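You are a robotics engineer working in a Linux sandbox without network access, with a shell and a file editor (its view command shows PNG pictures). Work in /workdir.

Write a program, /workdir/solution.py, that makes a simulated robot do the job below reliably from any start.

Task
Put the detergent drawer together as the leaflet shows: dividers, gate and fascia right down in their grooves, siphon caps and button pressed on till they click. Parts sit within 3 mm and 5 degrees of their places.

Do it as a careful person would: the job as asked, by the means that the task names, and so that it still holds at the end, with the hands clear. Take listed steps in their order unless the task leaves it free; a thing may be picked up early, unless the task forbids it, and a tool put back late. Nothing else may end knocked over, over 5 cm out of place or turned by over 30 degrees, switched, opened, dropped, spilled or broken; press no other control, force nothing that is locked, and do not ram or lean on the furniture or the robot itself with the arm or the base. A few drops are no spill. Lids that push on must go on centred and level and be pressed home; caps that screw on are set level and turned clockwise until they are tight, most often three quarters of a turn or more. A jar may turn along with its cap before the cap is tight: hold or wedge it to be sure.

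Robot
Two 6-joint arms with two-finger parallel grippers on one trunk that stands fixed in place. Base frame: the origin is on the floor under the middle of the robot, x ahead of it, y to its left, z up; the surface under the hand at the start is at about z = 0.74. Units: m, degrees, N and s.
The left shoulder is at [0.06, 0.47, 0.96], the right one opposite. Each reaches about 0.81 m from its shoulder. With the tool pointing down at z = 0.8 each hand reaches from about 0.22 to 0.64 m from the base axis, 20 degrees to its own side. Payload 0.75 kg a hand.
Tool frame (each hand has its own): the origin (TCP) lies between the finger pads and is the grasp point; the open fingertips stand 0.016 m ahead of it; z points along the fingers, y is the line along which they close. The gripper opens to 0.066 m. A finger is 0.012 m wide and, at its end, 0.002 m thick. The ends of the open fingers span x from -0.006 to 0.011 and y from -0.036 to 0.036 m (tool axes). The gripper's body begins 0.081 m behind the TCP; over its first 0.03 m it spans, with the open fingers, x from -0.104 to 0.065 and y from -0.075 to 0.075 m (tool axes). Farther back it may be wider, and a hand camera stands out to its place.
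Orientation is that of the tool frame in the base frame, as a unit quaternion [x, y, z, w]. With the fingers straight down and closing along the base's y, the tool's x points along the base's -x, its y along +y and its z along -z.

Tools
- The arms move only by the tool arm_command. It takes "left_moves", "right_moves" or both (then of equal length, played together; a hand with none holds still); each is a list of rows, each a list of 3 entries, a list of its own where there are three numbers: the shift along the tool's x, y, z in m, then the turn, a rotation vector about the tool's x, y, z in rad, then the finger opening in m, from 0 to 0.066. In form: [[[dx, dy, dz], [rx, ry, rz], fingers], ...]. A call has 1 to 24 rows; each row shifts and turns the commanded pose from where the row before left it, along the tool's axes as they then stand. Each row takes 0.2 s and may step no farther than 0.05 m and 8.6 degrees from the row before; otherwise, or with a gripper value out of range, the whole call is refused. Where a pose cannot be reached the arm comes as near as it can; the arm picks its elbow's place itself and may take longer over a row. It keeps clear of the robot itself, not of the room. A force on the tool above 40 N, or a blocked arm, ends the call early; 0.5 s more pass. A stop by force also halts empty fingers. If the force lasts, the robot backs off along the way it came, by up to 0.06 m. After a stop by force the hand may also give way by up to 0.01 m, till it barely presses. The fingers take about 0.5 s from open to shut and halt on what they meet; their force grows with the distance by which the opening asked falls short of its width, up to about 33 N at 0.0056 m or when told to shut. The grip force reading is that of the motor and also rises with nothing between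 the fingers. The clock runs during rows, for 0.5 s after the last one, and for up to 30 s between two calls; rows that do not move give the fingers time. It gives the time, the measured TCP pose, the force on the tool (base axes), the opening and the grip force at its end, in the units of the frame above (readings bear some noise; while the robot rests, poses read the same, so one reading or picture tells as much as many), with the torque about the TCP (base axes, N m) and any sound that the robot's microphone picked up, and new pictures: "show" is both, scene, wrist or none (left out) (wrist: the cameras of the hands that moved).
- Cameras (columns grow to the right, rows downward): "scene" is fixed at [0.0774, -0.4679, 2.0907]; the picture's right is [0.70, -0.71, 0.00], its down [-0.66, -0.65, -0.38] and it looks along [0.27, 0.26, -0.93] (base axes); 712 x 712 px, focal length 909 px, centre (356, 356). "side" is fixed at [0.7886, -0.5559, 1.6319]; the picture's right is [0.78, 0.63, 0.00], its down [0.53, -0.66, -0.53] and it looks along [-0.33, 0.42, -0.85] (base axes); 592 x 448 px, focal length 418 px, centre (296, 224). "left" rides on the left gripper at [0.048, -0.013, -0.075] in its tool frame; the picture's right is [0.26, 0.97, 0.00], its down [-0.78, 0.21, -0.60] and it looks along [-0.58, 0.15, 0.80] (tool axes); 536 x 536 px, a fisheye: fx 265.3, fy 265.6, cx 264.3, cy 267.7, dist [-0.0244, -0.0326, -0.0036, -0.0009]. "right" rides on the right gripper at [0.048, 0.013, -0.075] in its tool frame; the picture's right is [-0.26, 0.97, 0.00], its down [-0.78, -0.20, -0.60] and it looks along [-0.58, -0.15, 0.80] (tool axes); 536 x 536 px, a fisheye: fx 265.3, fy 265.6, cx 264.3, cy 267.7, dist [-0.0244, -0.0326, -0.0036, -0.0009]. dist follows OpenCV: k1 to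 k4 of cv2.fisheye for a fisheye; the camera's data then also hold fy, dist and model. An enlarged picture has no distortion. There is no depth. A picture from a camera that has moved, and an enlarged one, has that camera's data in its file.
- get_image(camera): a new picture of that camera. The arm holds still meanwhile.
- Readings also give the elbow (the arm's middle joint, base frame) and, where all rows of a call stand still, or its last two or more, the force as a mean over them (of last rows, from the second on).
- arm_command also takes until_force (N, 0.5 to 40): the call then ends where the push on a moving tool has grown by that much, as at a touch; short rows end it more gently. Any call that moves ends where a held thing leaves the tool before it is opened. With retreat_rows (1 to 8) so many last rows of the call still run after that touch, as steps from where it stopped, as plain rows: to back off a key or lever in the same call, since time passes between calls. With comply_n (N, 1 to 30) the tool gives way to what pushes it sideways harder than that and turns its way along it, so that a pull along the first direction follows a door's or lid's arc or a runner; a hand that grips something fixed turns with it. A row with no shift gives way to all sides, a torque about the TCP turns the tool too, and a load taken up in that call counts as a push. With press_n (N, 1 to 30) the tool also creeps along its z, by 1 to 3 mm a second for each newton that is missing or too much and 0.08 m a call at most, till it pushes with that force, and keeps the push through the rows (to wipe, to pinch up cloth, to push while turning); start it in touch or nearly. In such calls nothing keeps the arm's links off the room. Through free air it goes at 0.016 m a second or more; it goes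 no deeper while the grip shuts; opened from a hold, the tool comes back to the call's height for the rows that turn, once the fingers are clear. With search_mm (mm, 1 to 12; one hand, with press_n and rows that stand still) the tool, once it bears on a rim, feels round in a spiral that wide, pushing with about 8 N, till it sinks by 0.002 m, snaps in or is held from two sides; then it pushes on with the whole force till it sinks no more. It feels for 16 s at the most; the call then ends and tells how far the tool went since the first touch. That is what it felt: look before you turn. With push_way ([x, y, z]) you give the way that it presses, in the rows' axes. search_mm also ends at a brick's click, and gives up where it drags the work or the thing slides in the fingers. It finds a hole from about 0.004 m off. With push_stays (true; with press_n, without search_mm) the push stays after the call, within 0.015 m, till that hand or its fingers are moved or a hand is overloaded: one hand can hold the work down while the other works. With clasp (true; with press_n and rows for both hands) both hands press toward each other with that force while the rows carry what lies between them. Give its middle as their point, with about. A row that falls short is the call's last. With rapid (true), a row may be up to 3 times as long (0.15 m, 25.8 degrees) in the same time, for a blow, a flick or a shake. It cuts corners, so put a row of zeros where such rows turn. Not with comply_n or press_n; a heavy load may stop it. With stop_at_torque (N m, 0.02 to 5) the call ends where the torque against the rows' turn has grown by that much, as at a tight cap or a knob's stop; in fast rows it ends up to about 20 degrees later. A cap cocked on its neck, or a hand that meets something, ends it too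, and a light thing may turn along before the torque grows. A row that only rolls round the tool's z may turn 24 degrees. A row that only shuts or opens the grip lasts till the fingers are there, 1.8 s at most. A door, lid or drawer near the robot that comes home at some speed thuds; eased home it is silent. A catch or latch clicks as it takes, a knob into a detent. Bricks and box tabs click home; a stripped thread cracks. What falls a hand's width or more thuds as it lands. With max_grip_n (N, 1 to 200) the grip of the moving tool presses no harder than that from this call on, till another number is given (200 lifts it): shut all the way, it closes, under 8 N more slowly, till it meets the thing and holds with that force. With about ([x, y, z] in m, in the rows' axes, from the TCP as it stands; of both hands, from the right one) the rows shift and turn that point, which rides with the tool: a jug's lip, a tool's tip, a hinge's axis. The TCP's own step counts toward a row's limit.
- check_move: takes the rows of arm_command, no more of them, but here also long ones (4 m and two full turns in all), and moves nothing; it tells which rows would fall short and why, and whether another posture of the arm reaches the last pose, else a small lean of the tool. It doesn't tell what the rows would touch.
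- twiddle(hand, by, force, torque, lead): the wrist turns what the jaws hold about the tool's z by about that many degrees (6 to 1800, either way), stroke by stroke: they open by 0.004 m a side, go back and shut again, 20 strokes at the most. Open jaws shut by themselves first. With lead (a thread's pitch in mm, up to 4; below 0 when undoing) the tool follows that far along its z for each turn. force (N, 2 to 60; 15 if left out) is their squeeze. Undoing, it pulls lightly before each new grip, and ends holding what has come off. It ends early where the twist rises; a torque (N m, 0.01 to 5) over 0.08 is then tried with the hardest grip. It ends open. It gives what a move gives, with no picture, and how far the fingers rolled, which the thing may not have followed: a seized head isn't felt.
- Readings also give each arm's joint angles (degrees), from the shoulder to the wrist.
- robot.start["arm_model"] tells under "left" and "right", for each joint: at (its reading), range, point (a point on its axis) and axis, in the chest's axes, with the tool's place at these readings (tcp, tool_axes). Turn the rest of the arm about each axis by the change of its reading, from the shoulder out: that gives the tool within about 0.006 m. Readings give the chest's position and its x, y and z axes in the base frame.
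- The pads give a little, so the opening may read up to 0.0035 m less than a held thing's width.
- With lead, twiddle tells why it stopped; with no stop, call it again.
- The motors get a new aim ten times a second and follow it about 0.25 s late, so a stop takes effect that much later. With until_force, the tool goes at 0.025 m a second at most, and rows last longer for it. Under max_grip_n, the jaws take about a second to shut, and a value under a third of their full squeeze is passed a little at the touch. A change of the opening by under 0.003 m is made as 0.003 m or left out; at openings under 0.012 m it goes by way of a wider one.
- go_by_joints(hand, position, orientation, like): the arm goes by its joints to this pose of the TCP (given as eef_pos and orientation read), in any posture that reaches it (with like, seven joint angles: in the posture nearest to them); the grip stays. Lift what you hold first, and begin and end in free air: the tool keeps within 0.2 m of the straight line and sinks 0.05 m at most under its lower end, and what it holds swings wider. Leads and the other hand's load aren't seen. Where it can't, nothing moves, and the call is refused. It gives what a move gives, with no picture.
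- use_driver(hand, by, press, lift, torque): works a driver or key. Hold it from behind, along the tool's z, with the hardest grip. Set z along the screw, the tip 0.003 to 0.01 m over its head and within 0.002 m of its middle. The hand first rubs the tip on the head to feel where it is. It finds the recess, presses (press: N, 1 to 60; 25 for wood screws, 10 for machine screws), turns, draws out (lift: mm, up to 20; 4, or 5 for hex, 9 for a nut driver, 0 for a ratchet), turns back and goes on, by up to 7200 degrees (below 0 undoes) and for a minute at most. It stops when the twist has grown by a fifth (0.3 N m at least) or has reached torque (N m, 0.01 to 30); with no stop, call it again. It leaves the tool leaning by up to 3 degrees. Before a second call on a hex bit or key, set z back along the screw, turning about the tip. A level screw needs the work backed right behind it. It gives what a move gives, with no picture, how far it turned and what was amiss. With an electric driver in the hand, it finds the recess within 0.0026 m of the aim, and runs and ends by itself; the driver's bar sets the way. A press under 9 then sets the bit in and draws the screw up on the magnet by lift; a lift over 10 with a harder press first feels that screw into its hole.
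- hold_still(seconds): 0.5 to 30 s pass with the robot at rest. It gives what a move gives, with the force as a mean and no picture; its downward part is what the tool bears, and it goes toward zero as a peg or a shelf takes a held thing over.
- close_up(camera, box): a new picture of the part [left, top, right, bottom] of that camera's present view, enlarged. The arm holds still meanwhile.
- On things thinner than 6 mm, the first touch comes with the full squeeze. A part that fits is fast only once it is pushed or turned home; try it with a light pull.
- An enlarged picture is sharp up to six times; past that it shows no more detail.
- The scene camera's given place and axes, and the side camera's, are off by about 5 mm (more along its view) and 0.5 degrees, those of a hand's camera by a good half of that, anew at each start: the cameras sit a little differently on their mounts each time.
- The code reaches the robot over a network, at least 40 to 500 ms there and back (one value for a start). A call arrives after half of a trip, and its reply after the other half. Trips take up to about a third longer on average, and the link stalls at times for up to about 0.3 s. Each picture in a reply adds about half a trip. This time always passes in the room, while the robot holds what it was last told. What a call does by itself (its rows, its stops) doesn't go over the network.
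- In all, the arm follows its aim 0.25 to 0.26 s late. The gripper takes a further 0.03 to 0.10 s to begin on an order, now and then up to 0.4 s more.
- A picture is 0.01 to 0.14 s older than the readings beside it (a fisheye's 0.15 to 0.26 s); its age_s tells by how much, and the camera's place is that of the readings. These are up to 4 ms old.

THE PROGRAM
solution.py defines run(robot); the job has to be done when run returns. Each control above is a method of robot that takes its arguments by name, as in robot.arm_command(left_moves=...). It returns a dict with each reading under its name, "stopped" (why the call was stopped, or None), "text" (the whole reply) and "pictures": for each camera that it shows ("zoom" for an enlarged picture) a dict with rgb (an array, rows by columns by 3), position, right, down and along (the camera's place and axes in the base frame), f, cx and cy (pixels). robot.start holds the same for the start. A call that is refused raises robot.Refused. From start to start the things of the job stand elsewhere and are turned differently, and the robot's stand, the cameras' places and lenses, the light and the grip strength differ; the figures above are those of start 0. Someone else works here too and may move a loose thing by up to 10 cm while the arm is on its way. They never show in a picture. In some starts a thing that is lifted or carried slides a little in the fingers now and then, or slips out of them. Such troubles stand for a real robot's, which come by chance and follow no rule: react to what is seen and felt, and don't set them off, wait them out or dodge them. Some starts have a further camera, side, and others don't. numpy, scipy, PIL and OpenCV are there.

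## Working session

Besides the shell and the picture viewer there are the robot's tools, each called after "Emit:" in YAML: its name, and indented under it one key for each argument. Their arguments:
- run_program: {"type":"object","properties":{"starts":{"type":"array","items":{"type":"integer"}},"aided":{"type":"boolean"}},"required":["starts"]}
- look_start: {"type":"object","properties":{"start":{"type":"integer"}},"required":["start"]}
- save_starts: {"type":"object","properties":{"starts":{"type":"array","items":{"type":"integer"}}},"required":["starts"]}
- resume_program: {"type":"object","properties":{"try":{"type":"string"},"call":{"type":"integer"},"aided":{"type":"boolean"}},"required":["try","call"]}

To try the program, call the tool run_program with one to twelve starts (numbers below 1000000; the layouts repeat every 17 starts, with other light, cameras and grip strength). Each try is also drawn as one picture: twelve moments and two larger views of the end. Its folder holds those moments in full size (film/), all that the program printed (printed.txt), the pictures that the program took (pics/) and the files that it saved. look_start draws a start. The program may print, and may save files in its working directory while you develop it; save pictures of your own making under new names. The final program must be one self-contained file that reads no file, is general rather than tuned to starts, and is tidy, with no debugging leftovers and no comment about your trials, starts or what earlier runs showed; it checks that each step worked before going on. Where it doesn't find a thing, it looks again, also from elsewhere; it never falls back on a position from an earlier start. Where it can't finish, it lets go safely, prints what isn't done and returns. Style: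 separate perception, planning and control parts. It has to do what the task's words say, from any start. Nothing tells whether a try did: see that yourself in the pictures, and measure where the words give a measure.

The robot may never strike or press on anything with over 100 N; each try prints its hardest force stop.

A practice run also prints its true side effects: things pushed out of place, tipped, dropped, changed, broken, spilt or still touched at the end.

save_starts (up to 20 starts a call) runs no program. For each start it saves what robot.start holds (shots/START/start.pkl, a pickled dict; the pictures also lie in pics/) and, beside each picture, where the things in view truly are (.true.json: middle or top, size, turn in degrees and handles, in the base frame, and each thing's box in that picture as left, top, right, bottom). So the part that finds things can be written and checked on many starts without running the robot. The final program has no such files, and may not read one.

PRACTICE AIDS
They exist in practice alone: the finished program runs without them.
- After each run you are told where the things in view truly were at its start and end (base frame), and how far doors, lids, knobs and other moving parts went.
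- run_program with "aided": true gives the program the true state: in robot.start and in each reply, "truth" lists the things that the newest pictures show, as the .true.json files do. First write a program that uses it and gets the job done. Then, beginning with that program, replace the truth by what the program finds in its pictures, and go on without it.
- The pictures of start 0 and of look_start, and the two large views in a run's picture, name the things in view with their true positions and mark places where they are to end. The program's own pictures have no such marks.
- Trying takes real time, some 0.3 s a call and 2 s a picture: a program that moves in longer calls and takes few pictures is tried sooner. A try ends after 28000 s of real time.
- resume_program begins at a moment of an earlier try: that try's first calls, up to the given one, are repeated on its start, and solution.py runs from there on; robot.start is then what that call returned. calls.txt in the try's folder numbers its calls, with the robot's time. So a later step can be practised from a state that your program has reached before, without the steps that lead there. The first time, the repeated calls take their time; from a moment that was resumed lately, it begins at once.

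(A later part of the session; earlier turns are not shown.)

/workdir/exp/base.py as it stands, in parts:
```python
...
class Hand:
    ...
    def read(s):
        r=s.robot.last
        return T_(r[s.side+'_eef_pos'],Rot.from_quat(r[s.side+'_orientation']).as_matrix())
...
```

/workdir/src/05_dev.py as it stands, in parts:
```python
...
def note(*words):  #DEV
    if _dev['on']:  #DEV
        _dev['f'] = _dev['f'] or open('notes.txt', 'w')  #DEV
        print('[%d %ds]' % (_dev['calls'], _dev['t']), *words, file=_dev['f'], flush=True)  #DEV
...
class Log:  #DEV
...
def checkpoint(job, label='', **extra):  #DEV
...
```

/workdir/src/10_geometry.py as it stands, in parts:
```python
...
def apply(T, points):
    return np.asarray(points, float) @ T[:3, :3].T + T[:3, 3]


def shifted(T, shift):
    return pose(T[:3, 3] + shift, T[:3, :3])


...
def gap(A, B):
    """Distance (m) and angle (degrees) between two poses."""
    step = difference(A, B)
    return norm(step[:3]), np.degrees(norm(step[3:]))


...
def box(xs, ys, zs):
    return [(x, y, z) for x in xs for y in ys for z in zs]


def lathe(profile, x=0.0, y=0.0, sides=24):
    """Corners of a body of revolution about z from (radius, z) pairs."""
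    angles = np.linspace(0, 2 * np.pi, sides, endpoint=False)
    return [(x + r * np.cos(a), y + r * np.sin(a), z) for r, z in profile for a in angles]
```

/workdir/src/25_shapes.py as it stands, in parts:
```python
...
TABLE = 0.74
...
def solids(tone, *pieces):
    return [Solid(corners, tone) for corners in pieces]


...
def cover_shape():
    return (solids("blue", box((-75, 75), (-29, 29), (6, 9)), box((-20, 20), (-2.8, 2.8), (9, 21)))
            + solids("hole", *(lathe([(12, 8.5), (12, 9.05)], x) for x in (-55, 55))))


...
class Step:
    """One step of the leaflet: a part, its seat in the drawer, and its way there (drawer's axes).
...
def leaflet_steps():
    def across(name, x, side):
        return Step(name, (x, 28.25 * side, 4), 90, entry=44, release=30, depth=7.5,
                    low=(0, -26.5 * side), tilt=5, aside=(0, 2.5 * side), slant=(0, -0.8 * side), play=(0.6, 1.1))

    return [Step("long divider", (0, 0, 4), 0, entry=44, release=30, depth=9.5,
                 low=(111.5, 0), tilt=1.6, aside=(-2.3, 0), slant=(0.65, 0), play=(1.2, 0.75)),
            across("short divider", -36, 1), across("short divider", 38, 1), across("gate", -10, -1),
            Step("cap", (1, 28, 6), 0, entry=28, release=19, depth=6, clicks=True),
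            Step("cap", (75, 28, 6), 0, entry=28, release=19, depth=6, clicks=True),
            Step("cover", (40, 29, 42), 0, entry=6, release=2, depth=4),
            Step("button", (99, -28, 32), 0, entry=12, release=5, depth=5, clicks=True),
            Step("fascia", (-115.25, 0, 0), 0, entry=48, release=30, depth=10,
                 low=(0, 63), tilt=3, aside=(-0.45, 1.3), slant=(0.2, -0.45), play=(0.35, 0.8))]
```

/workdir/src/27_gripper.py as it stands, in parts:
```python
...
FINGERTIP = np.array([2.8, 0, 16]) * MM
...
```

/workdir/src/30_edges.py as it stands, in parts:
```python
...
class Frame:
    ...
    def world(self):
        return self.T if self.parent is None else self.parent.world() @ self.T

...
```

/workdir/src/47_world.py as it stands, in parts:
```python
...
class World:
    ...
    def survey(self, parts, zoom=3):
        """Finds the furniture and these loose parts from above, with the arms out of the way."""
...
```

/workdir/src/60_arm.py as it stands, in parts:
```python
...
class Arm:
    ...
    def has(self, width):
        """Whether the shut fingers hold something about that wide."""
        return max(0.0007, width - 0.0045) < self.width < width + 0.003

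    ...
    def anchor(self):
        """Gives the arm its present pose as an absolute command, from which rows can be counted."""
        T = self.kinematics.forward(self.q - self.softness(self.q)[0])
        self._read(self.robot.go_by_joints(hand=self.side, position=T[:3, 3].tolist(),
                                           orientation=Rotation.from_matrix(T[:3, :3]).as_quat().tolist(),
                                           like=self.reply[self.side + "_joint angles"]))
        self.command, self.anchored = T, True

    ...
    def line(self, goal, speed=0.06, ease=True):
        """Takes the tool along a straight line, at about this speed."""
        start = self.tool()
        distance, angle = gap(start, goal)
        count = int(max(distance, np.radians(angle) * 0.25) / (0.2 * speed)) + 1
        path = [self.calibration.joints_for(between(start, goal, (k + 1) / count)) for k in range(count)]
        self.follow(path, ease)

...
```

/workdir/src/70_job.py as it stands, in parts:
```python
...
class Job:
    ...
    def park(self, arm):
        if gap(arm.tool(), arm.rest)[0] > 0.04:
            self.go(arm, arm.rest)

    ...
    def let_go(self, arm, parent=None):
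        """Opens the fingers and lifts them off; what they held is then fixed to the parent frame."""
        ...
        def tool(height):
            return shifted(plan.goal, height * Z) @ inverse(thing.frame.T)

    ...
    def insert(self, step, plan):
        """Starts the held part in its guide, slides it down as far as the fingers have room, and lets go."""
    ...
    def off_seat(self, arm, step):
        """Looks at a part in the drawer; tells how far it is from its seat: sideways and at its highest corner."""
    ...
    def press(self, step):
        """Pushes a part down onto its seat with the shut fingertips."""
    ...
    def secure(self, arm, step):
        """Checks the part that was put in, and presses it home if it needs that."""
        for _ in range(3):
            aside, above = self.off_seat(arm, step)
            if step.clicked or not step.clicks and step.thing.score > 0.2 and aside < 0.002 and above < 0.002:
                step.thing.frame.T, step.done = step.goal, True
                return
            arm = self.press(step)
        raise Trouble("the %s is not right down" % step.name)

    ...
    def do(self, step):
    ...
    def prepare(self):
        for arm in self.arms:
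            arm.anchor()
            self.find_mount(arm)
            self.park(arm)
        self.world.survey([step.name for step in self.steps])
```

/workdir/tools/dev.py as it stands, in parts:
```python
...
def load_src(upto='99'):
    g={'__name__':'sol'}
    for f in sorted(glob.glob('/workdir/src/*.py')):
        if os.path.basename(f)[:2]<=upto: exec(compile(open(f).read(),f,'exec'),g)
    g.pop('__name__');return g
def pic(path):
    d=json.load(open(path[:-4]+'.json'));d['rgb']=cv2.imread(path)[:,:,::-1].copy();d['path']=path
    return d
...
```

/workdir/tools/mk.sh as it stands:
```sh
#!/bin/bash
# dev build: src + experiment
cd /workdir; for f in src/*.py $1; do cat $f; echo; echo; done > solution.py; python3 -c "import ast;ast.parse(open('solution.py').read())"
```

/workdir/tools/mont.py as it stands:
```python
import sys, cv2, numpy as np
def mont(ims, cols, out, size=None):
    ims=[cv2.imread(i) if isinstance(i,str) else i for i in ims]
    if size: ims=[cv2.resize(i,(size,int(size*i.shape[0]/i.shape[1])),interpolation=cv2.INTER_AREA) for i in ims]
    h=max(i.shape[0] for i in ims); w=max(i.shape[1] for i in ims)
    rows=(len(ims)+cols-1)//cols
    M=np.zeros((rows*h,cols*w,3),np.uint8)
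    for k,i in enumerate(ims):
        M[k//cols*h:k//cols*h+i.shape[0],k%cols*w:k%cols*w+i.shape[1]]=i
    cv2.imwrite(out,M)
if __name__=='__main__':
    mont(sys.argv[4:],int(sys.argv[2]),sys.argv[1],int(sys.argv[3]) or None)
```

```bash
cd /workdir && cat src/45_survey.py; rm -f view/a.png; python3 tools/mont.py view/a.png 3 600 runs/026_start8/pics/047_zoom.png runs/026_start8/pics/050_zoom.png runs/026_start8/pics/054_zoom.png; cat runs/026_start8/printed.txt | cut -c1-400; tail -12 runs/026_start8/calls.txt | cut -c1-200
```

```text
# ======================================================================================
# Perception: finding the things on the table
# ======================================================================================

class Thing(Body):
    """One of the things of the job, and where it is believed to be."""

    def __init__(self, name, T):
        self.name, self.kind = name, KINDS[name]
        super().__init__(self.kind.solids, Frame(T))
        self.seated, self.held, self.may_seat, self.score = False, False, True, 0.0

    def pose(self):
        return self.frame.world()

    def middle(self):
        return apply(self.pose(), self.kind.centre)

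    def corners(self):
        return apply(self.pose(), self.kind.corners)

    def attach(self, parent, T):
        self.frame.parent, self.frame.T = parent, T.copy()

    def loosen(self, shift, tilt, lift, turn):
        """Lets fits move it about its middle: mm sideways, degrees of tilt, mm up, degrees round z."""
        self.loosen_about(pose(self.middle()), (shift, shift, lift, tilt, tilt, turn))

    def loosen_about(self, pivot, spread):
        """Lets fits move it, by so many mm and degrees, along and about the axes of a pose."""
        self.frame.expect(np.ones(6))
        R, arm = pivot[:3, :3].T @ self.pose()[:3, :3], apply(inverse(self.pose()), pivot[:3, 3])
        at_pivot = np.block([[R, R @ np.cross(np.eye(3), arm).T], [np.zeros((3, 3)), R]])
        self.frame.information = at_pivot.T @ np.diag((np.array(spread) * MM_DEG) ** -2.0) @ at_pivot

    def square_up(self):
        """A round thing that lies is rolled, in the mind only, till its y is level."""
        if self.kind.turns > 4 and abs(self.pose()[2, 2]) < 0.8:
            self.frame.T = self.frame.T @ pose(rotation=rot(Z, heading(self.pose()[2, :2])))


def ground(boards, points):
    """Height of the table, or of a board on it, under each point."""
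    height = np.full(len(points), TABLE)
    for board in boards:
        local = apply(inverse(board.pose()), points)
        height[(np.abs(local[:, :2]) < board.solids[0].corners.max(0)[:2]).all(1)] = TABLE + BOARD
    return height


def come_to_rest(kind, T, boards):
    """T set down on the table and the boards; over a board's edge it tips."""
    points, middle = apply(T, kind.skin), apply(T, kind.centre)
    floor = ground(boards, points)
    if floor.min() < floor.max():
        sunk = np.c_[points[:, :2] - middle[:2], floor - points[:, 2]]
        planes = ConvexHull(sunk, qhull_options="QJ").equations
        planes = planes[planes[:, 2] > 0.8]
        if len(planes):
            normal = planes[np.argmin(-planes[:, 3] / planes[:, 2]), :3]
            T = turned(T, exp_rot(np.cross(Z, normal)), middle)
            points = apply(T, kind.skin)
    return shifted(T, Z * (ground(boards, points) - points[:, 2]).max())


class Chart:
    """A view laid flat on the table, with a map of where it shows each tone."""

    LOW, HIGH, CELL = np.array([0.1, -0.75]), np.array([0.95, 0.65]), 0.001

    def __init__(self, view):
        self.eye = view.frame.world()[:3, 3]
        x, y = np.meshgrid(*(np.arange(a, b, self.CELL) for a, b in zip(self.LOW, self.HIGH)))
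        points = np.stack([x, y, np.full_like(x, TABLE + BOARD)], -1)
        pixels = view.project(points)
        self.seen = view.contains(pixels) & (apply(inverse(view.frame.world()), points)[..., 2] > 0.02)
        r, g, b = np.moveaxis(view.sample(pixels) + 6, -1, 0)
        warm = self.seen & (b < 0.8 * r) & (g < 0.95 * r) & (b > 0.4 * r)
        wood = np.median((b / r)[warm]) if warm.any() else 0.65
        blue, green = ramp(b / r, 1.2, 1.45), ramp(g / np.maximum(r, b), 1.06, 1.2)
        pale = ramp(b / r / wood, 1.1, 1.25) * (1 - blue) * (1 - green)
        table = self._table(warm & (pale < 0.5), x, y)
        light = np.log(g / np.median(g[table]))
        self.light = light.astype(np.float32)
        maps = {"blue": blue, "green": green, "orange": ramp(r / g, 1.35, 1.65) * ramp(r / b * wood, 1.7, 2.1),
                "white": pale * ramp(light, -0.6, 0.1), "grey": pale * (1 - ramp(light, 0.5, 0.8)),
                "yellow": ramp(g / b * wood, 1.4, 1.7) * ramp(g / r, 0.7, 0.75)}
        self.maps = {tone: (values * (table if tone in ("white", "grey") else self.seen)).astype(np.float32)
                     for tone, values in maps.items()}

    def _table(self, wooden, x, y):
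        """The cells of the table top; notes the line x = edge[0] + edge[1] * y of its near edge."""
        wooden = cv2.morphologyEx(wooden.astype(np.uint8), cv2.MORPH_OPEN, np.ones((15, 15), np.uint8))
        outlines = cv2.findContours(wooden, cv2.RETR_EXTERNAL, cv2.CHAIN_APPROX_SIMPLE)[0]
        self.edge = np.array([self.LOW[0], 0.0])
        if not outlines:
            return self.seen
        outline = max(outlines, key=cv2.contourArea)
        table = cv2.drawContours(np.zeros(wooden.shape, np.uint8), [outline], 0, 1, -1)
        rows = np.flatnonzero(table.any(1))[::10]
        line = stats.siegelslopes(x[rows, table[rows].argmax(1)], y[rows, 0])
        if abs(line.slope) < 0.1:
            self.edge = np.array([line.intercept, line.slope])
        cv2.fillConvexPoly(table, cv2.convexHull(outline), 1)
        return (table > 0) & self.seen & (x > self.edge[0] + self.edge[1] * y + 0.004)

    def cells(self, points):
        """Where points show on the chart, as column and row."""
        share = (TABLE + BOARD - self.eye[2]) / np.minimum(points[:, 2:] - self.eye[2], -0.02)
        return (self.eye[:2] + share * (points[:, :2] - self.eye[:2]) - self.LOW) / self.CELL

    def point(self, cell, height):
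        flat = np.r_[self.LOW + np.asarray(cell) * self.CELL, TABLE + BOARD]
        return self.eye + (flat - self.eye) * (height - self.eye[2]) / (flat[2] - self.eye[2])

    def strike_out(self, body, margin=4, tones=None):
        corners = apply(body.frame.world(), np.concatenate([solid.corners for solid in body.solids]))
        hull = cv2.convexHull(np.round(self.cells(corners)).astype(np.int32))
        for values in map(self.maps.get, tones or self.maps):
            cv2.fillConvexPoly(values, hull, 0.0)
            cv2.polylines(values, [hull], True, 0.0, 2 * margin)

    def blobs(self, tone, least, count=4):
        """The cells of the largest patches of a tone."""
        mask = cv2.morphologyEx((self.maps[tone] > 0.5).astype(np.uint8), cv2.MORPH_CLOSE, np.ones((5, 5), np.uint8))
        _, labels, sizes, _ = cv2.connectedComponentsWithStats(mask)
        order = 1 + np.argsort(-sizes[1:, cv2.CC_STAT_AREA])[:count]
        return [np.argwhere(labels == k)[:, ::-1] for k in order if sizes[k, cv2.CC_STAT_AREA] >= least]

    def cloth(self):
        """A body that surely holds the yellow cloth, if there is one."""
        for cells in self.blobs("yellow", 8000, 1):
            outline = cv2.approxPolyDP(cv2.convexHull(cells.astype(np.int32)), 4, True)[:, 0]
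            rim = [self.point(cell, TABLE + 0.015) for cell in outline]
            middle = np.mean(rim, 0)
            corners = [p + Z * h for p in rim for h in (-0.015, 0.02)] + [(p + middle) / 2 + Z * 0.07 for p in rim]
            return Body([Solid(np.array(corners) / MM, "other")], Frame(np.eye(4)))

    def board_guesses(self, kind, count):
        """Flat poses at which the board's outline runs along a step up in brightness."""
        step = 3
        light = cv2.resize(self.light, None, fx=1 / step, fy=1 / step, interpolation=cv2.INTER_AREA)
        side = int(norm(light.shape))
        a, b = np.round(kind.corners.max(0)[:2] / self.CELL / step).astype(int)
        found = []
        for yaw in np.arange(0, 180, 1.5):
            warp = cv2.getRotationMatrix2D((light.shape[1] / 2, light.shape[0] / 2), yaw, 1)
            warp[:, 2] += (side - np.array(light.shape[::-1])) / 2
            upright = cv2.warpAffine(light, warp, (side, side))
            quality = 0
            for axis, half, length in ((1, a, (1, 2 * b)), (0, b, (2 * a, 1))):
                rise = np.roll(upright, -1, axis) - np.roll(upright, 1, axis)
                for sense in (1, -1):
                    quality = quality + np.roll(cv2.blur(np.clip(sense * rise / 0.25, -0.3, 1), length), sense * half, axis)
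            for _ in range(2):
                _, best, _, at = cv2.minMaxLoc(quality)
                cv2.circle(quality, at, int(a), 0.0, -1)
                cell = cv2.invertAffineTransform(warp) @ np.r_[at, 1] * step + (step - 1) / 2
                found.append((best / 4, flat_pose(*self.point(cell, TABLE + BOARD)[:2], TABLE, yaw)))
        return self._distinct(kind, sorted(found, key=lambda guess: -guess[0]), count)

    def leaflet_guesses(self):
        """Poses that put the leaflet's foot on a side of the largest white patch."""
        found = []
        for cells in self.blobs("white", 20000, 1):
            hull = cv2.approxPolyDP(cv2.convexHull(cells.astype(np.int32)), 6, True)[:, 0]
            hull = np.array([self.point(cell, TABLE) for cell in hull])
            for a, b in zip(hull, np.roll(hull, -1, 0)):
                inward = unit(np.cross(Z, b - a))
                inward *= np.sign(inward @ (hull.mean(0) - a))
                if norm(b - a) > 0.15 and inward[0] > 0.5:
                    for foot in (a + 0.21 * unit(b - a), b - 0.21 * unit(b - a)):
                        found.append(pose(foot + 0.096 * inward, np.c_[np.cross(inward, Z), inward, Z]))
        return found

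    def guesses(self, kind, boards, count):
        """Resting poses whose outline best matches the map of the thing's tone."""
        step = 1 if kind.radius < 0.05 else 2
        values = cv2.resize(self.maps[kind.tone], None, fx=1 / step, fy=1 / step, interpolation=cv2.INTER_AREA)
        half = int(1.25 * kind.radius / self.CELL / step) + 6
        values = cv2.copyMakeBorder(values, 2 * half, 2 * half, 2 * half, 2 * half, cv2.BORDER_CONSTANT)
        found = []
        for cells in self.blobs(kind.tone, 1500 * kind.radius):
            low, high = cells.min(0) // step, cells.max(0) // step + 1
            window = values[low[1] + half:high[1] + 3 * half, low[0] + half:high[0] + 3 * half]
            spot = self.point(cells.mean(0), TABLE + BOARD)
            floor = ground(boards, spot[None])[0]
            for rest in kind.rests:
                span = 360 / (kind.turns if rest[2, 2] > 0.5 else 1)
                for yaw in np.arange(0, span, min(0.25 / kind.radius, 10)):
                    T = kind.resting(rot(Z, yaw) @ rest, *spot[:2], floor)
                    middle = apply(T, kind.centre)
                    template = self._template(kind, T, self.cells(middle[None])[0], step, half)
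                    _, best, _, at = cv2.minMaxLoc(cv2.matchTemplate(window, template, cv2.TM_CCORR))
                    there = self.point((low + at) * step + (step - 1) / 2, middle[2])
                    found.append((best, shifted(T, there - middle)))
        return self._distinct(kind, sorted(found, key=lambda guess: -guess[0]), count)

    def _template(self, kind, T, centre, step, half):
        """Rewards the tone within the thing's outline, most on its top, and none of it around."""
        whole, top = np.zeros((2, 2 * half + 1, 2 * half + 1), np.uint8)
        summit = apply(T, kind.corners)[:, 2].max()
        for solid in kind.solids:
            corners = apply(T, solid.corners)
            for mask, points in ((whole, corners), (top, corners[corners[:, 2] > summit - 0.013])):
                if len(points):
                    cells = (self.cells(points) - centre) / step + half
                    cv2.fillConvexPoly(mask, cv2.convexHull(np.round(cells * 8).astype(np.int32)), 1, shift=3)
        around = cv2.dilate(whole, np.ones((7, 7), np.uint8)) - whole
        return sum(weight * mask / max(mask.sum(), 1)
                   for weight, mask in ((0.5, whole), (0.5, top), (-1.0, around))).astype(np.float32)

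    @staticmethod
    def _distinct(kind, ranked, count):
        kept = []
        for quality, T in ranked:
            if len(kept) == count or quality < max(0.12, 0.6 * ranked[0][0]):
                break
            if all(gap(T, other)[1] > 25 or gap(T, other)[0] > 0.6 * kind.radius for other in kept):
                kept.append(T)
        return kept


def best_fit(views, thing, guesses, others, reach=0.006, riders=()):
    """Tries the thing at each guess and leaves it at the best; tells that one's score."""
    best, bodies = (-np.inf, 0.0, thing.frame.T), [thing, *riders]
    for T in guesses:
        thing.frame.T = T
        if thing.name in FURNITURE:
            thing.loosen(15, 0.05, 0.05, 5)
        else:
            thing.loosen(8, 3, 1, 8)
        outcome = fit(views, bodies, [thing.frame], others, reach)
        merit = sum(map(outcome.merit, bodies))
        if merit > best[0]:
            best = (merit, outcome.score(thing), thing.frame.T)
    thing.frame.T = best[2]
    return best[1]


def rivals(thing, boards):
    """Poses of a loose part that look much like its present one: levelled, end for end, rolled over."""
    T, middle = thing.pose(), thing.middle()
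    poses = [turned(T, rot(Z, turn), middle) for turn in (0, 180)]
    if thing.name == "button":
        poses += [turned(P, rot(P[:3, 2], 90), middle) for P in poses]
    return [come_to_rest(thing.kind, turned(P, level(P), middle), boards) for P in poses]


def find(name, view, chart, known):
    """The thing of that name which the view shows beside the known ones, or None."""
    kind, boards = KINDS[name], [t for t in known if t.kind.tone == "wood"]
    if name == "leaflet":
        guesses = chart.leaflet_guesses()
    elif kind.tone == "wood":
        guesses = chart.board_guesses(kind, 3)
    elif name == "drawer":
        guesses = [shifted(T, Z * (TABLE - T[2, 3])) for T in chart.guesses(kind, boards, 4)]
    else:
        guesses = [come_to_rest(kind, T, boards) for T in chart.guesses(kind, boards, 4)]
    if name in ("short divider", "gate"):
        guesses += [board.pose() @ flat_pose(x * MM, y * MM, BOARD, 90) for board in boards
                    if board.name == "divider board" for x, y in RAILS]
    guesses = [T for T in guesses if all(norm(apply(T, kind.centre) - t.middle()) > 0.3 * kind.radius
                                         for t in known if t.kind.tone != "wood" or kind.tone == "wood")]
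    if not guesses:
        return None
    thing = Thing(name, guesses[0])
    best_fit([view], thing, guesses, known, 0.012 if name in FURNITURE else 0.005)
    T, middle = thing.pose(), thing.middle()
    turns = (0, 90, 180, 270) if kind.tone == "wood" else (0,) if name == "leaflet" else (0, 180)
    twins = [turned(T, rot(Z, turn), middle) for turn in turns]
    if name not in FURNITURE:
        twins = [T] + rivals(thing, boards)
    thing.score = best_fit([view], thing, twins, known, 0.012 if kind.tone == "wood" else 0.004)
    note("find", name, round(thing.score, 2))  #DEV
    return thing if thing.score > (0.1 if name == "leaflet" else 0.27) else None


def find_all(names, view, chart, known):
    """Adds what it finds to the known things; of rivals for a place the clearer one gets it."""
    for _, group in itertools.groupby(names, lambda name: KINDS[name].tone):
        wanted = list(group)
        while wanted:
            found = [find(name, view, chart, known) for name in dict.fromkeys(wanted)]
            wanted = [name for name in wanted if any(thing and thing.name == name for thing in found)]
            fresh = []
            for thing in sorted(filter(None, found), key=lambda thing: -thing.score):
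                if all(norm(thing.middle() - t.middle()) > thing.kind.radius + t.kind.radius for t in fresh):
                    fresh.append(thing)
                    wanted.remove(thing.name)
                    if thing.kind.tone != "wood":
                        chart.strike_out(thing, 15 if thing.name == "leaflet" else 4)
            known += fresh


def level(T):
    """The smallest turn that makes one of T's axes upright."""
    axis = T[:3, np.argmax(np.abs(T[2, :3]))]
    across = np.cross(axis * np.sign(axis[2]), Z)
    return exp_rot(unit(across) * np.arcsin(min(norm(across), 1.0)))
it found no way there; nothing moved
it found no way there; nothing moved
it found no way there; nothing moved
it found no way there; nothing moved
it found no way there; nothing moved
28 56.0 s close_up
29 58.5 s arm_command
30 60.8 s arm_command
31 63.1 s arm_command
32 64.7 s arm_command
33 67.8 s arm_command
34 68.2 s close_up
35 73.1 s arm_command
36 74.2 s close_up
37 75.6 s close_up
38 79.2 s go_by_joints
39 79.6 s close_up
```

View /workdir/view/a.png

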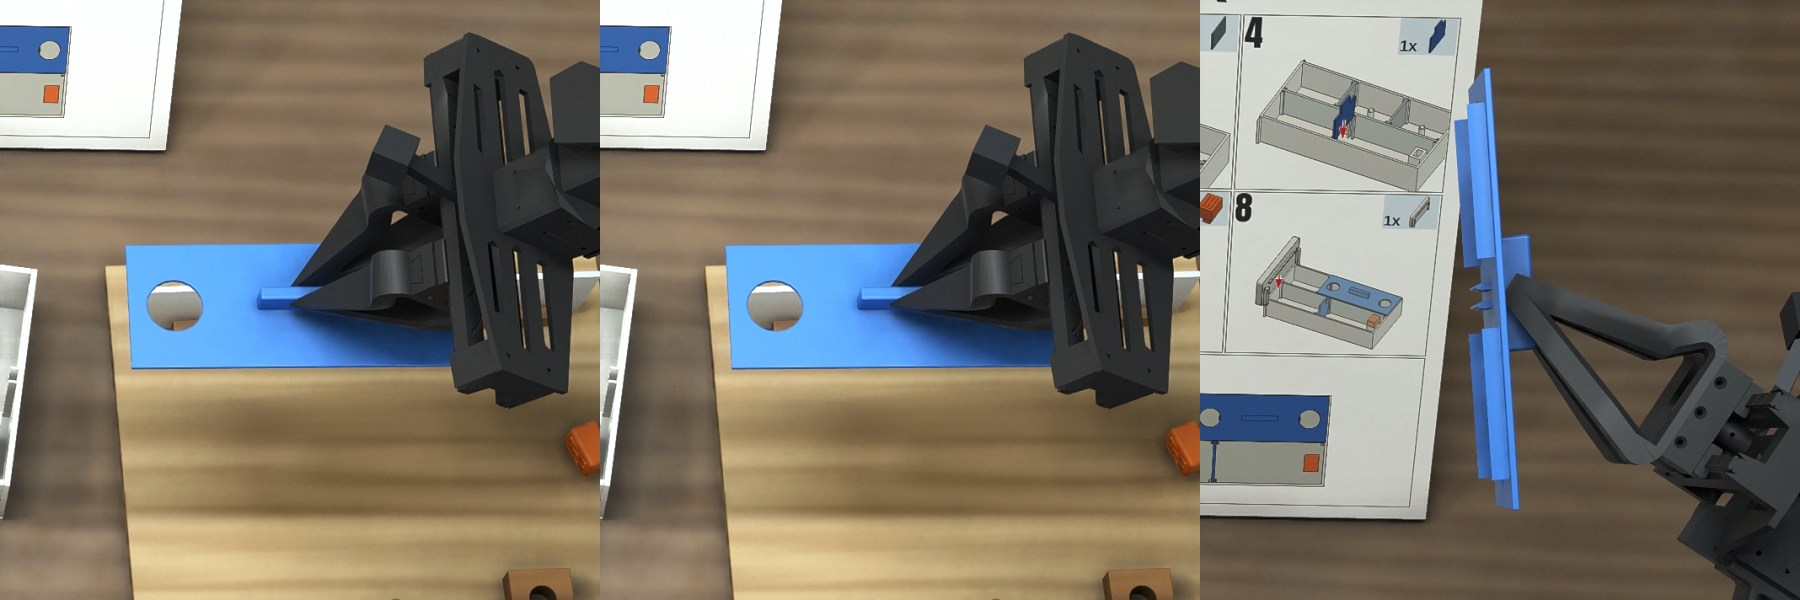

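```bash
cd /workdir && rm -f view/a.png; python3 -c "
import cv2,numpy as np,json
im=cv2.imread('runs/026_start8/pics/054_zoom.png');print(im.shape);print(open('runs/026_start8/pics/054_zoom.json').read())
h=im.shape[0];s=h/600
c=im[int(55*s):int(520*s),int(235*s):int(345*s)]
c=cv2.rotate(c,cv2.ROTATE_90_COUNTERCLOCKWISE)
c=cv2.resize(c,None,fx=3.3/s,fy=3.3/s,interpolation=cv2.INTER_CUBIC)
g=c[:,:,2].astype(np.float32);g=np.clip((g-20)*3,0,255).astype(np.uint8)
cv2.imwrite('view/a.png',np.vstack([c,cv2.cvtColor(g,cv2.COLOR_GRAY2BGR)]))
"; cat tools/dev.py; grep -n cover runs/026_start8/printed.txt shots/8/pics/*.true.json | head
```

```text
(712, 712, 3)
{"position": [-0.1234, 0.0067, 2.0754], "right": [-0.004, -1.0, 0.0], "down": [-0.9332, 0.0038, -0.3594], "along": [0.3594, -0.0014, -0.9332], "f": 3406.6, "cx": -199.4, "cy": 1036.0, "age_s": 0.132}
import glob, json, os, sys, pickle
import numpy as np, cv2
np.set_printoptions(precision=3,suppress=True,linewidth=170)
def load_src(upto='99'):
    g={'__name__':'sol'}
    for f in sorted(glob.glob('/workdir/src/*.py')):
        if os.path.basename(f)[:2]<=upto: exec(compile(open(f).read(),f,'exec'),g)
    g.pop('__name__');return g
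def pic(path):
    d=json.load(open(path[:-4]+'.json'));d['rgb']=cv2.imread(path)[:,:,::-1].copy();d['path']=path
    return d
def campose(p):
    T=np.eye(4);R=np.c_[p['right'],p['down'],p['along']];u,_,v=np.linalg.svd(R);T[:3,:3]=u@v;T[:3,3]=p['position'];return T
def draw(view,groups,scale=1,crop=None):
    im=cv2.resize(view.rgb[:,:,::-1],None,fx=scale,fy=scale,interpolation=cv2.INTER_CUBIC)
    for g in groups:
        if g.view is not view: continue
        T=g.body.frame.world();px=view.project(g.points@T[:3,:3].T+T[:3,3]);s=g.support(1.2*g.pitch)
        for p,q in zip(px,s):
            c=(0,200,0) if q>0.4 else (0,0,255)
            cv2.circle(im,tuple(int(v) for v in ((p+0.5)*scale-0.5)*16),int(16*max(1,scale*0.6)),c,-1,cv2.LINE_AA,4)
    return im
def readlog(run):
    out=[];f=open(run+'/log.pkl','rb')
    while True:
        try: out.append(pickle.load(f))
        except EOFError: return out
sys.path.insert(0,'/workdir/tools')
from mont import mont
shots/8/pics/000_left.true.json:1:{"time_s": 0.0, "things": [{"name": "detergent drawer", "centre": [0.449, -0.004, 0.764], "size": [0.23, 0.126, 0.048], "yaw": -99.0, "tilt": 0, "foot_top_z": [0.74, 0.788], "box": [1, 43, 185, 231]}, {"name": "long divider", "centre": [0.477, -0.29, 0.771], "size": [0.223, 0.011, 0.044], "yaw": -88.0, "tilt": 0, "foot_top_z": [0.749, 0.793], "box": [4, 151, 27, 180]}, {"name": "short divider", "centre": [0.42, 0.249, 0.771], "size": [0.003, 0.053, 0.044], "yaw": -89.0, "tilt": 0, "foot_top_z": [0.749, 0.793], "box": [256, 116, 271, 164]}, {"name": "short divider", "centre": [0.421, 0.184, 0.771], "size": [0.003, 0.053, 0.044], "yaw": -89.0, "tilt": 0, "foot_top_z": [0.749, 0.793], "box": [200, 108, 215, 155]}, {"name": "liquid gate", "centre": [0.31, 0.215, 0.776], "size": [0.003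, 0.053, 0.054], "yaw": -89.0, "tilt": 0, "foot_top_z": [0.749, 0.803], "box": [248, 28, 262, 69]}, {"name": "softener cover", "centre": [0.393, -0.221, 0.759], "size": [0.15, 0.058, 0.021], "yaw": 90.0, "tilt": 0, "foot_top_z": [0.749, 0.77], "box": [12, 93, 51, 152]}, {"name": "drawer fascia", "centre": [0.369, 0.316, 0.784], "size": [0.019, 0.15, 0.07], "yaw": -89.0, "tilt": 0, "foot_top_z": [0.749, 0.819], "box": [295, 50, 396, 191]}, {"name": "siphon cap", "centre": [0.295, -0.18, 0.757], "size": [0.016, 0.016, 0.04], "yaw": -47.0, "tilt": 90, "foot_top_z": [0.749, 0.765]}, {"name": "siphon cap", "centre": [0.296, -0.282, 0.757], "size": [0.016, 0.016, 0.04], "yaw": 143.0, "tilt": 90, "foot_top_z": [0.749, 0.765]}, {"name": "release button", "centre": [0.404, -0.403, 0.757], "size": [0.016, 0.022, 0.026], "yaw": -68.0, "tilt": 90, "foot_top_z": [0.749, 0.765]}, {"name": "divider board", "centre": [0.37, 0.254, 0.75], "size": [0.22, 0.24, 0.02], "yaw": -89.0, "tilt": 0, "foot_top_z": [0.74, 0.76], "box": [169, 13, 420, 210]}, {"name": "drawer leaflet", "centre": [0.679, 0.007, 0.873], "size": [0.42, 0.193, 0.265], "yaw": -92.0, "tilt": 0, "foot_top_z": [0.74, 1.005], "box": [17, 175, 226, 449]}, {"name": "yellow t-shirt", "centre": [0.625, 0.514, 0.775], "corners": [[0.525, 0.541, 0.746], [0.562, 0.411, 0.747], [0.71, 0.475, 0.75], [0.693, 0.622, 0.744]], "top_z": 0.868, "own_corners": [[0.63, 0.594, 0.742], [0.648, 0.518, 0.741], [0.527, 0.497, 0.741], [0.698, 0.574, 0.743]], "lies_open": 0.17, "neck": [0.572, 0.422, 0.742], "box": [333, 233, 412, 337]}, {"name": "siphon board", "centre": [0.392, -0.293, 0.751], "size": [0.25, 0.24, 0.022], "yaw": -88.0, "tilt": 0, "foot_top_z": [0.74, 0.762], "box": [0, 68, 76, 196]}]}
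shots/8/pics/000_right.true.json:1:{"time_s": 0.0, "things": [{"name": "detergent drawer", "centre": [0.449, -0.004, 0.764], "size": [0.23, 0.126, 0.048], "yaw": -99.0, "tilt": 0, "foot_top_z": [0.74, 0.788], "box": [249, 179, 396, 271]}, {"name": "long divider", "centre": [0.477, -0.29, 0.771], "size": [0.223, 0.011, 0.044], "yaw": -88.0, "tilt": 0, "foot_top_z": [0.749, 0.793], "box": [142, 258, 228, 296]}, {"name": "short divider", "centre": [0.42, 0.249, 0.771], "size": [0.003, 0.053, 0.044], "yaw": -89.0, "tilt": 0, "foot_top_z": [0.749, 0.793], "box": [440, 172, 462, 207]}, {"name": "short divider", "centre": [0.421, 0.184, 0.771], "size": [0.003, 0.053, 0.044], "yaw": -89.0, "tilt": 0, "foot_top_z": [0.749, 0.793], "box": [417, 177, 432, 199]}, {"name": "liquid gate", "centre": [0.31, 0.215, 0.776], "size": [0.003, 0.053, 0.054], "yaw": -89.0, "tilt": 0, "foot_top_z": [0.749, 0.803], "box": [420, 113, 451, 154]}, {"name": "softener cover", "centre": [0.393, -0.221, 0.759], "size": [0.15, 0.058, 0.021], "yaw": 90.0, "tilt": 0, "foot_top_z": [0.749, 0.77], "box": [146, 200, 237, 245]}, {"name": "drawer fascia", "centre": [0.369, 0.316, 0.784], "size": [0.019, 0.15, 0.07], "yaw": -89.0, "tilt": 0, "foot_top_z": [0.749, 0.819], "box": [442, 109, 509, 216]}, {"name": "siphon cap", "centre": [0.295, -0.18, 0.757], "size": [0.016, 0.016, 0.04], "yaw": -47.0, "tilt": 90, "foot_top_z": [0.749, 0.765], "box": [178, 155, 203, 180]}, {"name": "siphon cap", "centre": [0.296, -0.282, 0.757], "size": [0.016, 0.016, 0.04], "yaw": 143.0, "tilt": 90, "foot_top_z": [0.749, 0.765], "box": [131, 175, 144, 202]}, {"name": "release button", "centre": [0.404, -0.403, 0.757], "size": [0.016, 0.022, 0.026], "yaw": -68.0, "tilt": 90, "foot_top_z": [0.749, 0.765], "box": [110, 249, 124, 263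]}, {"name": "divider board", "centre": [0.37, 0.254, 0.75], "size": [0.22, 0.24, 0.02], "yaw": -89.0, "tilt": 0, "foot_top_z": [0.74, 0.76], "box": [367, 62, 506, 219]}, {"name": "drawer leaflet", "centre": [0.679, 0.007, 0.873], "size": [0.42, 0.193, 0.265], "yaw": -92.0, "tilt": 0, "foot_top_z": [0.74, 1.005], "box": [236, 272, 450, 445]}, {"name": "yellow t-shirt", "centre": [0.625, 0.514, 0.775], "corners": [[0.525, 0.541, 0.746], [0.562, 0.411, 0.747], [0.71, 0.475, 0.75], [0.693, 0.622, 0.744]], "top_z": 0.868, "own_corners": [[0.63, 0.594, 0.742], [0.648, 0.518, 0.741], [0.527, 0.497, 0.741], [0.698, 0.574, 0.743]], "lies_open": 0.17, "neck": [0.572, 0.422, 0.742]}, {"name": "siphon board", "centre": [0.392, -0.293, 0.751], "size": [0.25, 0.24, 0.022], "yaw": -88.0, "tilt": 0, "foot_top_z": [0.74, 0.762], "box": [81, 146, 243, 299]}]}
shots/8/pics/000_scene.true.json:1:{"time_s": 0.0, "things": [{"name": "detergent drawer", "centre": [0.449, -0.004, 0.764], "size": [0.23, 0.126, 0.048], "yaw": -99.0, "tilt": 0, "foot_top_z": [0.74, 0.788], "box": [277, 256, 439, 362]}, {"name": "long divider", "centre": [0.477, -0.29, 0.771], "size": [0.223, 0.011, 0.044], "yaw": -88.0, "tilt": 0, "foot_top_z": [0.749, 0.793], "box": [525, 278, 632, 295]}, {"name": "short divider", "centre": [0.42, 0.249, 0.771], "size": [0.003, 0.053, 0.044], "yaw": -89.0, "tilt": 0, "foot_top_z": [0.749, 0.793], "box": [186, 305, 195, 349]}, {"name": "short divider", "centre": [0.421, 0.184, 0.771], "size": [0.003, 0.053, 0.044], "yaw": -89.0, "tilt": 0, "foot_top_z": [0.749, 0.793], "box": [231, 304, 238, 348]}, {"name": "liquid gate", "centre": [0.31, 0.215, 0.776], "size": [0.003, 0.053, 0.054], "yaw": -89.0, "tilt": 0, "foot_top_z": [0.749, 0.803], "box": [206, 376, 214, 420]}, {"name": "softener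 cover", "centre": [0.393, -0.221, 0.759], "size": [0.15, 0.058, 0.021], "yaw": 90.0, "tilt": 0, "foot_top_z": [0.749, 0.77], "box": [459, 326, 562, 363]}, {"name": "drawer fascia", "centre": [0.369, 0.316, 0.784], "size": [0.019, 0.15, 0.07], "yaw": -89.0, "tilt": 0, "foot_top_z": [0.749, 0.819], "box": [125, 301, 155, 413]}, {"name": "siphon cap", "centre": [0.295, -0.18, 0.757], "size": [0.016, 0.016, 0.04], "yaw": -47.0, "tilt": 90, "foot_top_z": [0.749, 0.765], "box": [471, 398, 500, 419]}, {"name": "siphon cap", "centre": [0.296, -0.282, 0.757], "size": [0.016, 0.016, 0.04], "yaw": 143.0, "tilt": 90, "foot_top_z": [0.749, 0.765], "box": [546, 392, 568, 421]}, {"name": "release button", "centre": [0.404, -0.403, 0.757], "size": [0.016, 0.022, 0.026], "yaw": -68.0, "tilt": 90, "foot_top_z": [0.749, 0.765], "box": [620, 328, 642, 345]}, {"name": "divider board", "centre": [0.37, 0.254, 0.75], "size": [0.22, 0.24, 0.02], "yaw": -89.0, "tilt": 0, "foot_top_z": [0.74, 0.76], "box": [108, 289, 264, 446]}, {"name": "drawer leaflet", "centre": [0.679, 0.007, 0.873], "size": [0.42, 0.193, 0.265], "yaw": -92.0, "tilt": 0, "foot_top_z": [0.74, 1.005], "box": [199, 44, 508, 238]}, {"name": "yellow t-shirt", "centre": [0.625, 0.514, 0.775], "corners": [[0.525, 0.541, 0.746], [0.562, 0.411, 0.747], [0.71, 0.475, 0.75], [0.693, 0.622, 0.744]], "top_z": 0.868, "own_corners": [[0.63, 0.594, 0.742], [0.648, 0.518, 0.741], [0.527, 0.497, 0.741], [0.698, 0.574, 0.743]], "lies_open": 0.17, "neck": [0.572, 0.422, 0.742], "box": [0, 152, 78, 272]}, {"name": "siphon board", "centre": [0.392, -0.293, 0.751], "size": [0.25, 0.24, 0.022], "yaw": -88.0, "tilt": 0, "foot_top_z": [0.74, 0.762], "box": [472, 271, 643, 429]}]}
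shots/8/pics/000_side.true.json:1:{"time_s": 0.0, "things": [{"name": "detergent drawer", "centre": [0.449, -0.004, 0.764], "size": [0.23, 0.126, 0.048], "yaw": -99.0, "tilt": 0, "foot_top_z": [0.74, 0.788], "box": [267, 219, 392, 319]}, {"name": "long divider", "centre": [0.477, -0.29, 0.771], "size": [0.223, 0.011, 0.044], "yaw": -88.0, "tilt": 0, "foot_top_z": [0.749, 0.793], "box": [167, 316, 272, 407]}, {"name": "short divider", "centre": [0.42, 0.249, 0.771], "size": [0.003, 0.053, 0.044], "yaw": -89.0, "tilt": 0, "foot_top_z": [0.749, 0.793], "box": [388, 187, 409, 212]}, {"name": "short divider", "centre": [0.421, 0.184, 0.771], "size": [0.003, 0.053, 0.044], "yaw": -89.0, "tilt": 0, "foot_top_z": [0.749, 0.793], "box": [370, 200, 390, 226]}, {"name": "liquid gate", "centre": [0.31, 0.215, 0.776], "size": [0.003, 0.053, 0.054], "yaw": -89.0, "tilt": 0, "foot_top_z": [0.749, 0.803], "box": [345, 170, 363, 194]}, {"name": "softener cover", "centre": [0.393, -0.221, 0.759], "size": [0.15, 0.058, 0.021], "yaw": 90.0, "tilt": 0, "foot_top_z": [0.749, 0.77], "box": [189, 280, 268, 344]}, {"name": "drawer fascia", "centre": [0.369, 0.316, 0.784], "size": [0.019, 0.15, 0.07], "yaw": -89.0, "tilt": 0, "foot_top_z": [0.749, 0.819], "box": [375, 146, 431, 198]}, {"name": "siphon cap", "centre": [0.295, -0.18, 0.757], "size": [0.016, 0.016, 0.04], "yaw": -47.0, "tilt": 90, "foot_top_z": [0.749, 0.765], "box": [210, 259, 226, 278]}, {"name": "siphon cap", "centre": [0.296, -0.282, 0.757], "size": [0.016, 0.016, 0.04], "yaw": 143.0, "tilt": 90, "foot_top_z": [0.749, 0.765], "box": [172, 286, 180, 307]}, {"name": "release button", "centre": [0.404, -0.403, 0.757], "size": [0.016, 0.022, 0.026], "yaw": -68.0, "tilt": 90, "foot_top_z": [0.749, 0.765], "box": [142, 363, 159, 382]},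 {"name": "divider board", "centre": [0.37, 0.254, 0.75], "size": [0.22, 0.24, 0.02], "yaw": -89.0, "tilt": 0, "foot_top_z": [0.74, 0.76], "box": [316, 152, 449, 248]}, {"name": "drawer leaflet", "centre": [0.679, 0.007, 0.873], "size": [0.42, 0.193, 0.265], "yaw": -92.0, "tilt": 0, "foot_top_z": [0.74, 1.005], "box": [299, 214, 564, 448]}, {"name": "yellow t-shirt", "centre": [0.625, 0.514, 0.775], "corners": [[0.525, 0.541, 0.746], [0.562, 0.411, 0.747], [0.71, 0.475, 0.75], [0.693, 0.622, 0.744]], "top_z": 0.868, "own_corners": [[0.63, 0.594, 0.742], [0.648, 0.518, 0.741], [0.527, 0.497, 0.741], [0.698, 0.574, 0.743]], "lies_open": 0.17, "neck": [0.572, 0.422, 0.742], "box": [485, 157, 584, 230]}, {"name": "siphon board", "centre": [0.392, -0.293, 0.751], "size": [0.25, 0.24, 0.022], "yaw": -88.0, "tilt": 0, "foot_top_z": [0.74, 0.762], "box": [109, 261, 289, 430]}]}
```

View /workdir/view/a.png

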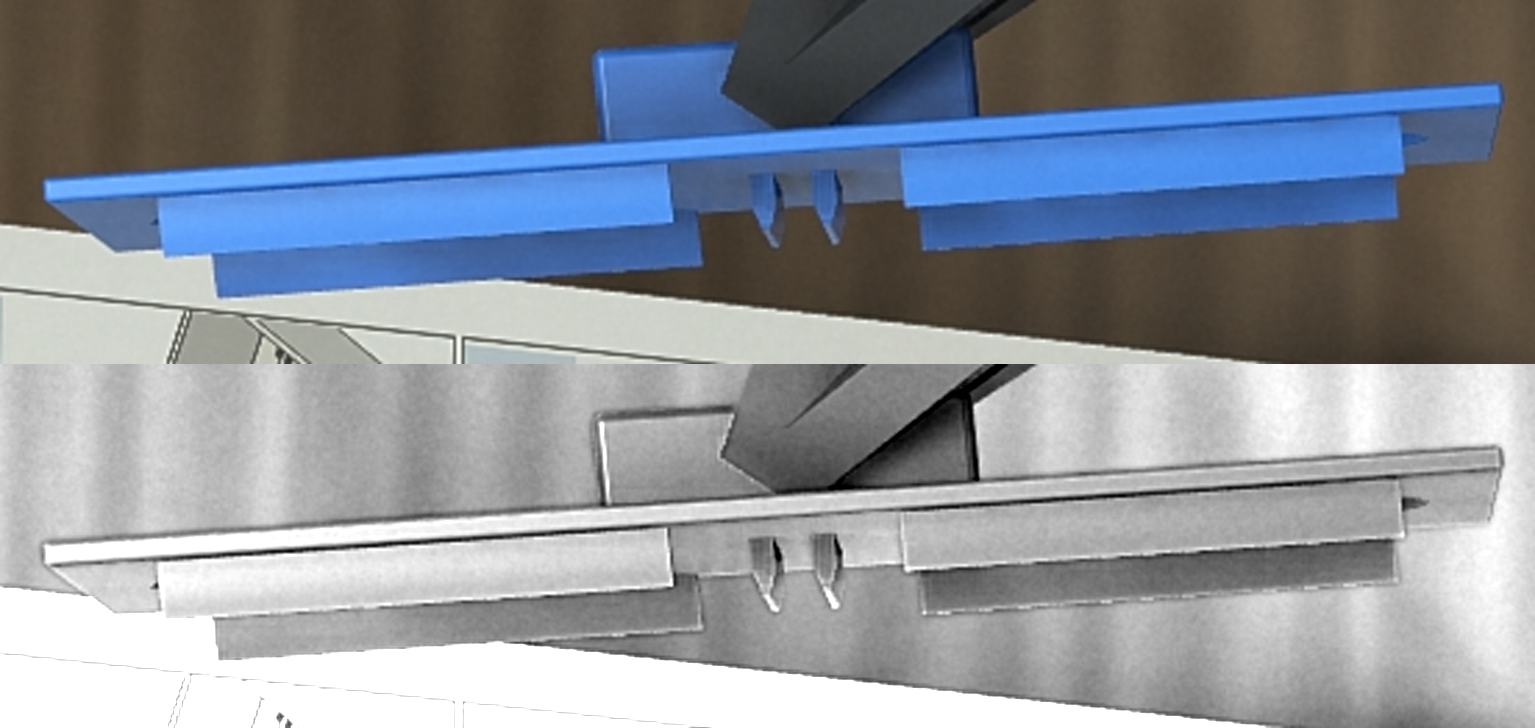

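```bash
cd /workdir && cat > exp/m_cover.py <<'E'
import sys;sys.path.insert(0,'tools')
from dev import *
globals().update(load_src('10'))
from scipy.optimize import least_squares
p=pic('runs/026_start8/pics/054_zoom.png')
def orig(u,v):
    k=3.3/(712/600);x=(u+.5)/k-.5;y=(v+.5)/k-.5
    return np.array([278+(409-278-1)-y,65+x])
def model(a):
    t,x0,x1,yt,yb,zb,lx,ly,lc=a
    P=[((-75,-29,6+t),(45,180)),((-75,-29,6),(46,197)),((-75,29,6),(113,251)),((75,-29,6+t),(1501,84)),((75,-29,6),(1502,105)),((75,29,6),(1492,160)),
    ((-x1,-yt,6),(159,198)),((-x1,-yb,zb),(164,256)),((-x0,-yb,zb),(673,222)),((-x0,-yt,6),(668,165)),
    ((-x1,yb,zb),(218,297)),((-x0,yb,zb),(704,265)),((x0,-yt,6),(902,149)),((x0,-yb,zb),(905,206)),((x1,-yb,zb),(1405,173)),((x1,-yt,6),(1401,116)),
    ((x0,yb,zb),(923,249)),((x1,yb,zb),(1398,217)),((lc-lx,ly,zb),(775,248)),((lc+lx,ly,zb),(836,244)),((lc-lx,-ly,zb),(766,226)),((lc+lx,-ly,zb),(829,222)),((-20,-2.8,21),(595,50)),((20,-2.8,21),(973,28))]
    return np.array([q for q,_ in P],float),np.array([orig(*u) for _,u in P])
K=np.array([[p['f'],0,p['cx']-.5],[0,p['f'],p['cy']-.5],[0,0,1]])
a0=[3,12,64,25,24,0,3,10,0];P,U=model(a0);_,r,t=cv2.solvePnP(P,U,K,None,flags=cv2.SOLVEPNP_SQPNP)
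def res(x):
    P,U=model(x[6:]);return (cv2.projectPoints(P,x[:3],x[3:6],K,None)[0][:,0]-U).ravel()
s=least_squares(res,np.r_[r.ravel(),t.ravel(),a0],loss='soft_l1');print(s.x,res(s.x).reshape(-1,2).round(1).tolist())
E
python3 exp/m_cover.py; rm -f view/a.png; ls runs/*/pics | head -0; ls view | head -50
```

```text
[   1.4     1.12    1.22  156.55 -204.12 1018.98    2.18   12.01   64.18   24.61   25.12    0.03    3.29   11.89   -0.04] [[0.2, -0.1], [-1.3, 0.3], [-0.3, 0.6], [-0.2, 0.2], [-0.1, 0.5], [-0.2, -0.3], [0.1, -0.0], [0.4, 0.0], [0.3, 0.3], [0.2, 0.3], [0.1, -0.2], [0.3, -0.5], [-0.1, -0.4], [0.1, 0.4], [0.1, -0.0], [-0.2, -0.4], [-0.2, 0.2], [-0.2, 0.3], [0.0, 0.5], [0.1, 0.6], [-0.5, -0.5], [-0.4, -0.6], [0.5, -1.0], [1.3, -0.6]]
b.png
s17.png
s18.png
s19.png
s21.png
s22.png
s23.png
s24.png
s25.png
s26.png
s27.png
s31.png
```

```bash
cd /workdir && python3 - <<'E'
import re
p='src/25_shapes.py';s=open(p).read()
s=s.replace('''    return (solids("blue", box((-75, 75), (-29, 29), (6, 9)), box((-20, 20), (-2.8, 2.8), (9, 21)))
            + solids("hole", *(lathe([(12, 8.5), (12, 9.05)], x) for x in (-55, 55))))''',
'''    skirts = [box((12 * s, 64 * s), (23.5 * t, 25 * t), (0, 6)) for s in (-1, 1) for t in (-1, 1)]
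    return (solids("blue", box((-75, 75), (-29, 29), (6, 8.3)), box((-20, 20), (-2.8, 2.8), (8.3, 21)), *skirts)
            + solids("hole", *(lathe([(12, 8), (12, 8.35)], x) for x in (-55, 55))))''')
s=s.replace('''Step("cover", (40, 29, 42), 0, entry=6, release=2, depth=4),''','''Step("cover", (38, 28.25, 42), 0, entry=6, release=2, depth=4, low=(60, 0), play=(1.0, 1.1)),''')
open(p,'w').write(s)
p='src/70_job.py';s=open(p).read()
s+='''
    def free_hand(self, arm):
        """After a mishap: lifts a hand clear; it keeps a part that it still holds."""
        if not arm.anchored:
            arm.anchor()
        thing = arm.holds
        if thing and (thing.name == "drawer" or not arm.has(arm.held_width)):
            self.let_go(arm)
        if apply(arm.tool(), FINGERTIP)[2] < TABLE + 0.12:
            arm.line(shifted(arm.tool(), 0.06 * Z), 0.04)
        self.park(arm)

    def start_afresh(self):
        for arm in sorted(self.arms, key=lambda arm: -gap(arm.tool(), arm.rest)[0]):
            self.free_hand(arm)
        self.world.survey([step.name for step in self.steps])

    def run(self):
        self.prepare()
        checkpoint(self, "surveyed")  #DEV
        self.carry_on()

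    def carry_on(self):
        troubles, upset = 0, False
        while troubles < 6 and not all(step.done for step in self.steps):
            step = next(step for step in self.steps if not step.done)
            try:
                if upset:
                    self.start_afresh()
                upset = False
                if step.thing:
                    self.secure(None, step)
                else:
                    self.do(step)
            except (Trouble, self.robot.Refused) as trouble:
                note("TROUBLE", trouble)  #DEV
                print(trouble)  #DEV
                checkpoint(self, "trouble")  #DEV
                troubles, upset = troubles + 1, True
        self.start_afresh()
        print("done", [step.done for step in self.steps])
'''
s=s.replace('''        for _ in range(3):
            aside, above = self.off_seat(arm, step)''','''        arm = arm or self.press(step)
        for _ in range(3):
            aside, above = self.off_seat(arm, step)''')
open(p,'w').write(s)
E
cat > exp/e21.py <<'E'
def run(robot):
    robot=Log(robot);J=Job(robot);J.run()
E
tools/mk.sh exp/e21.py
```

```text
(no output)
```

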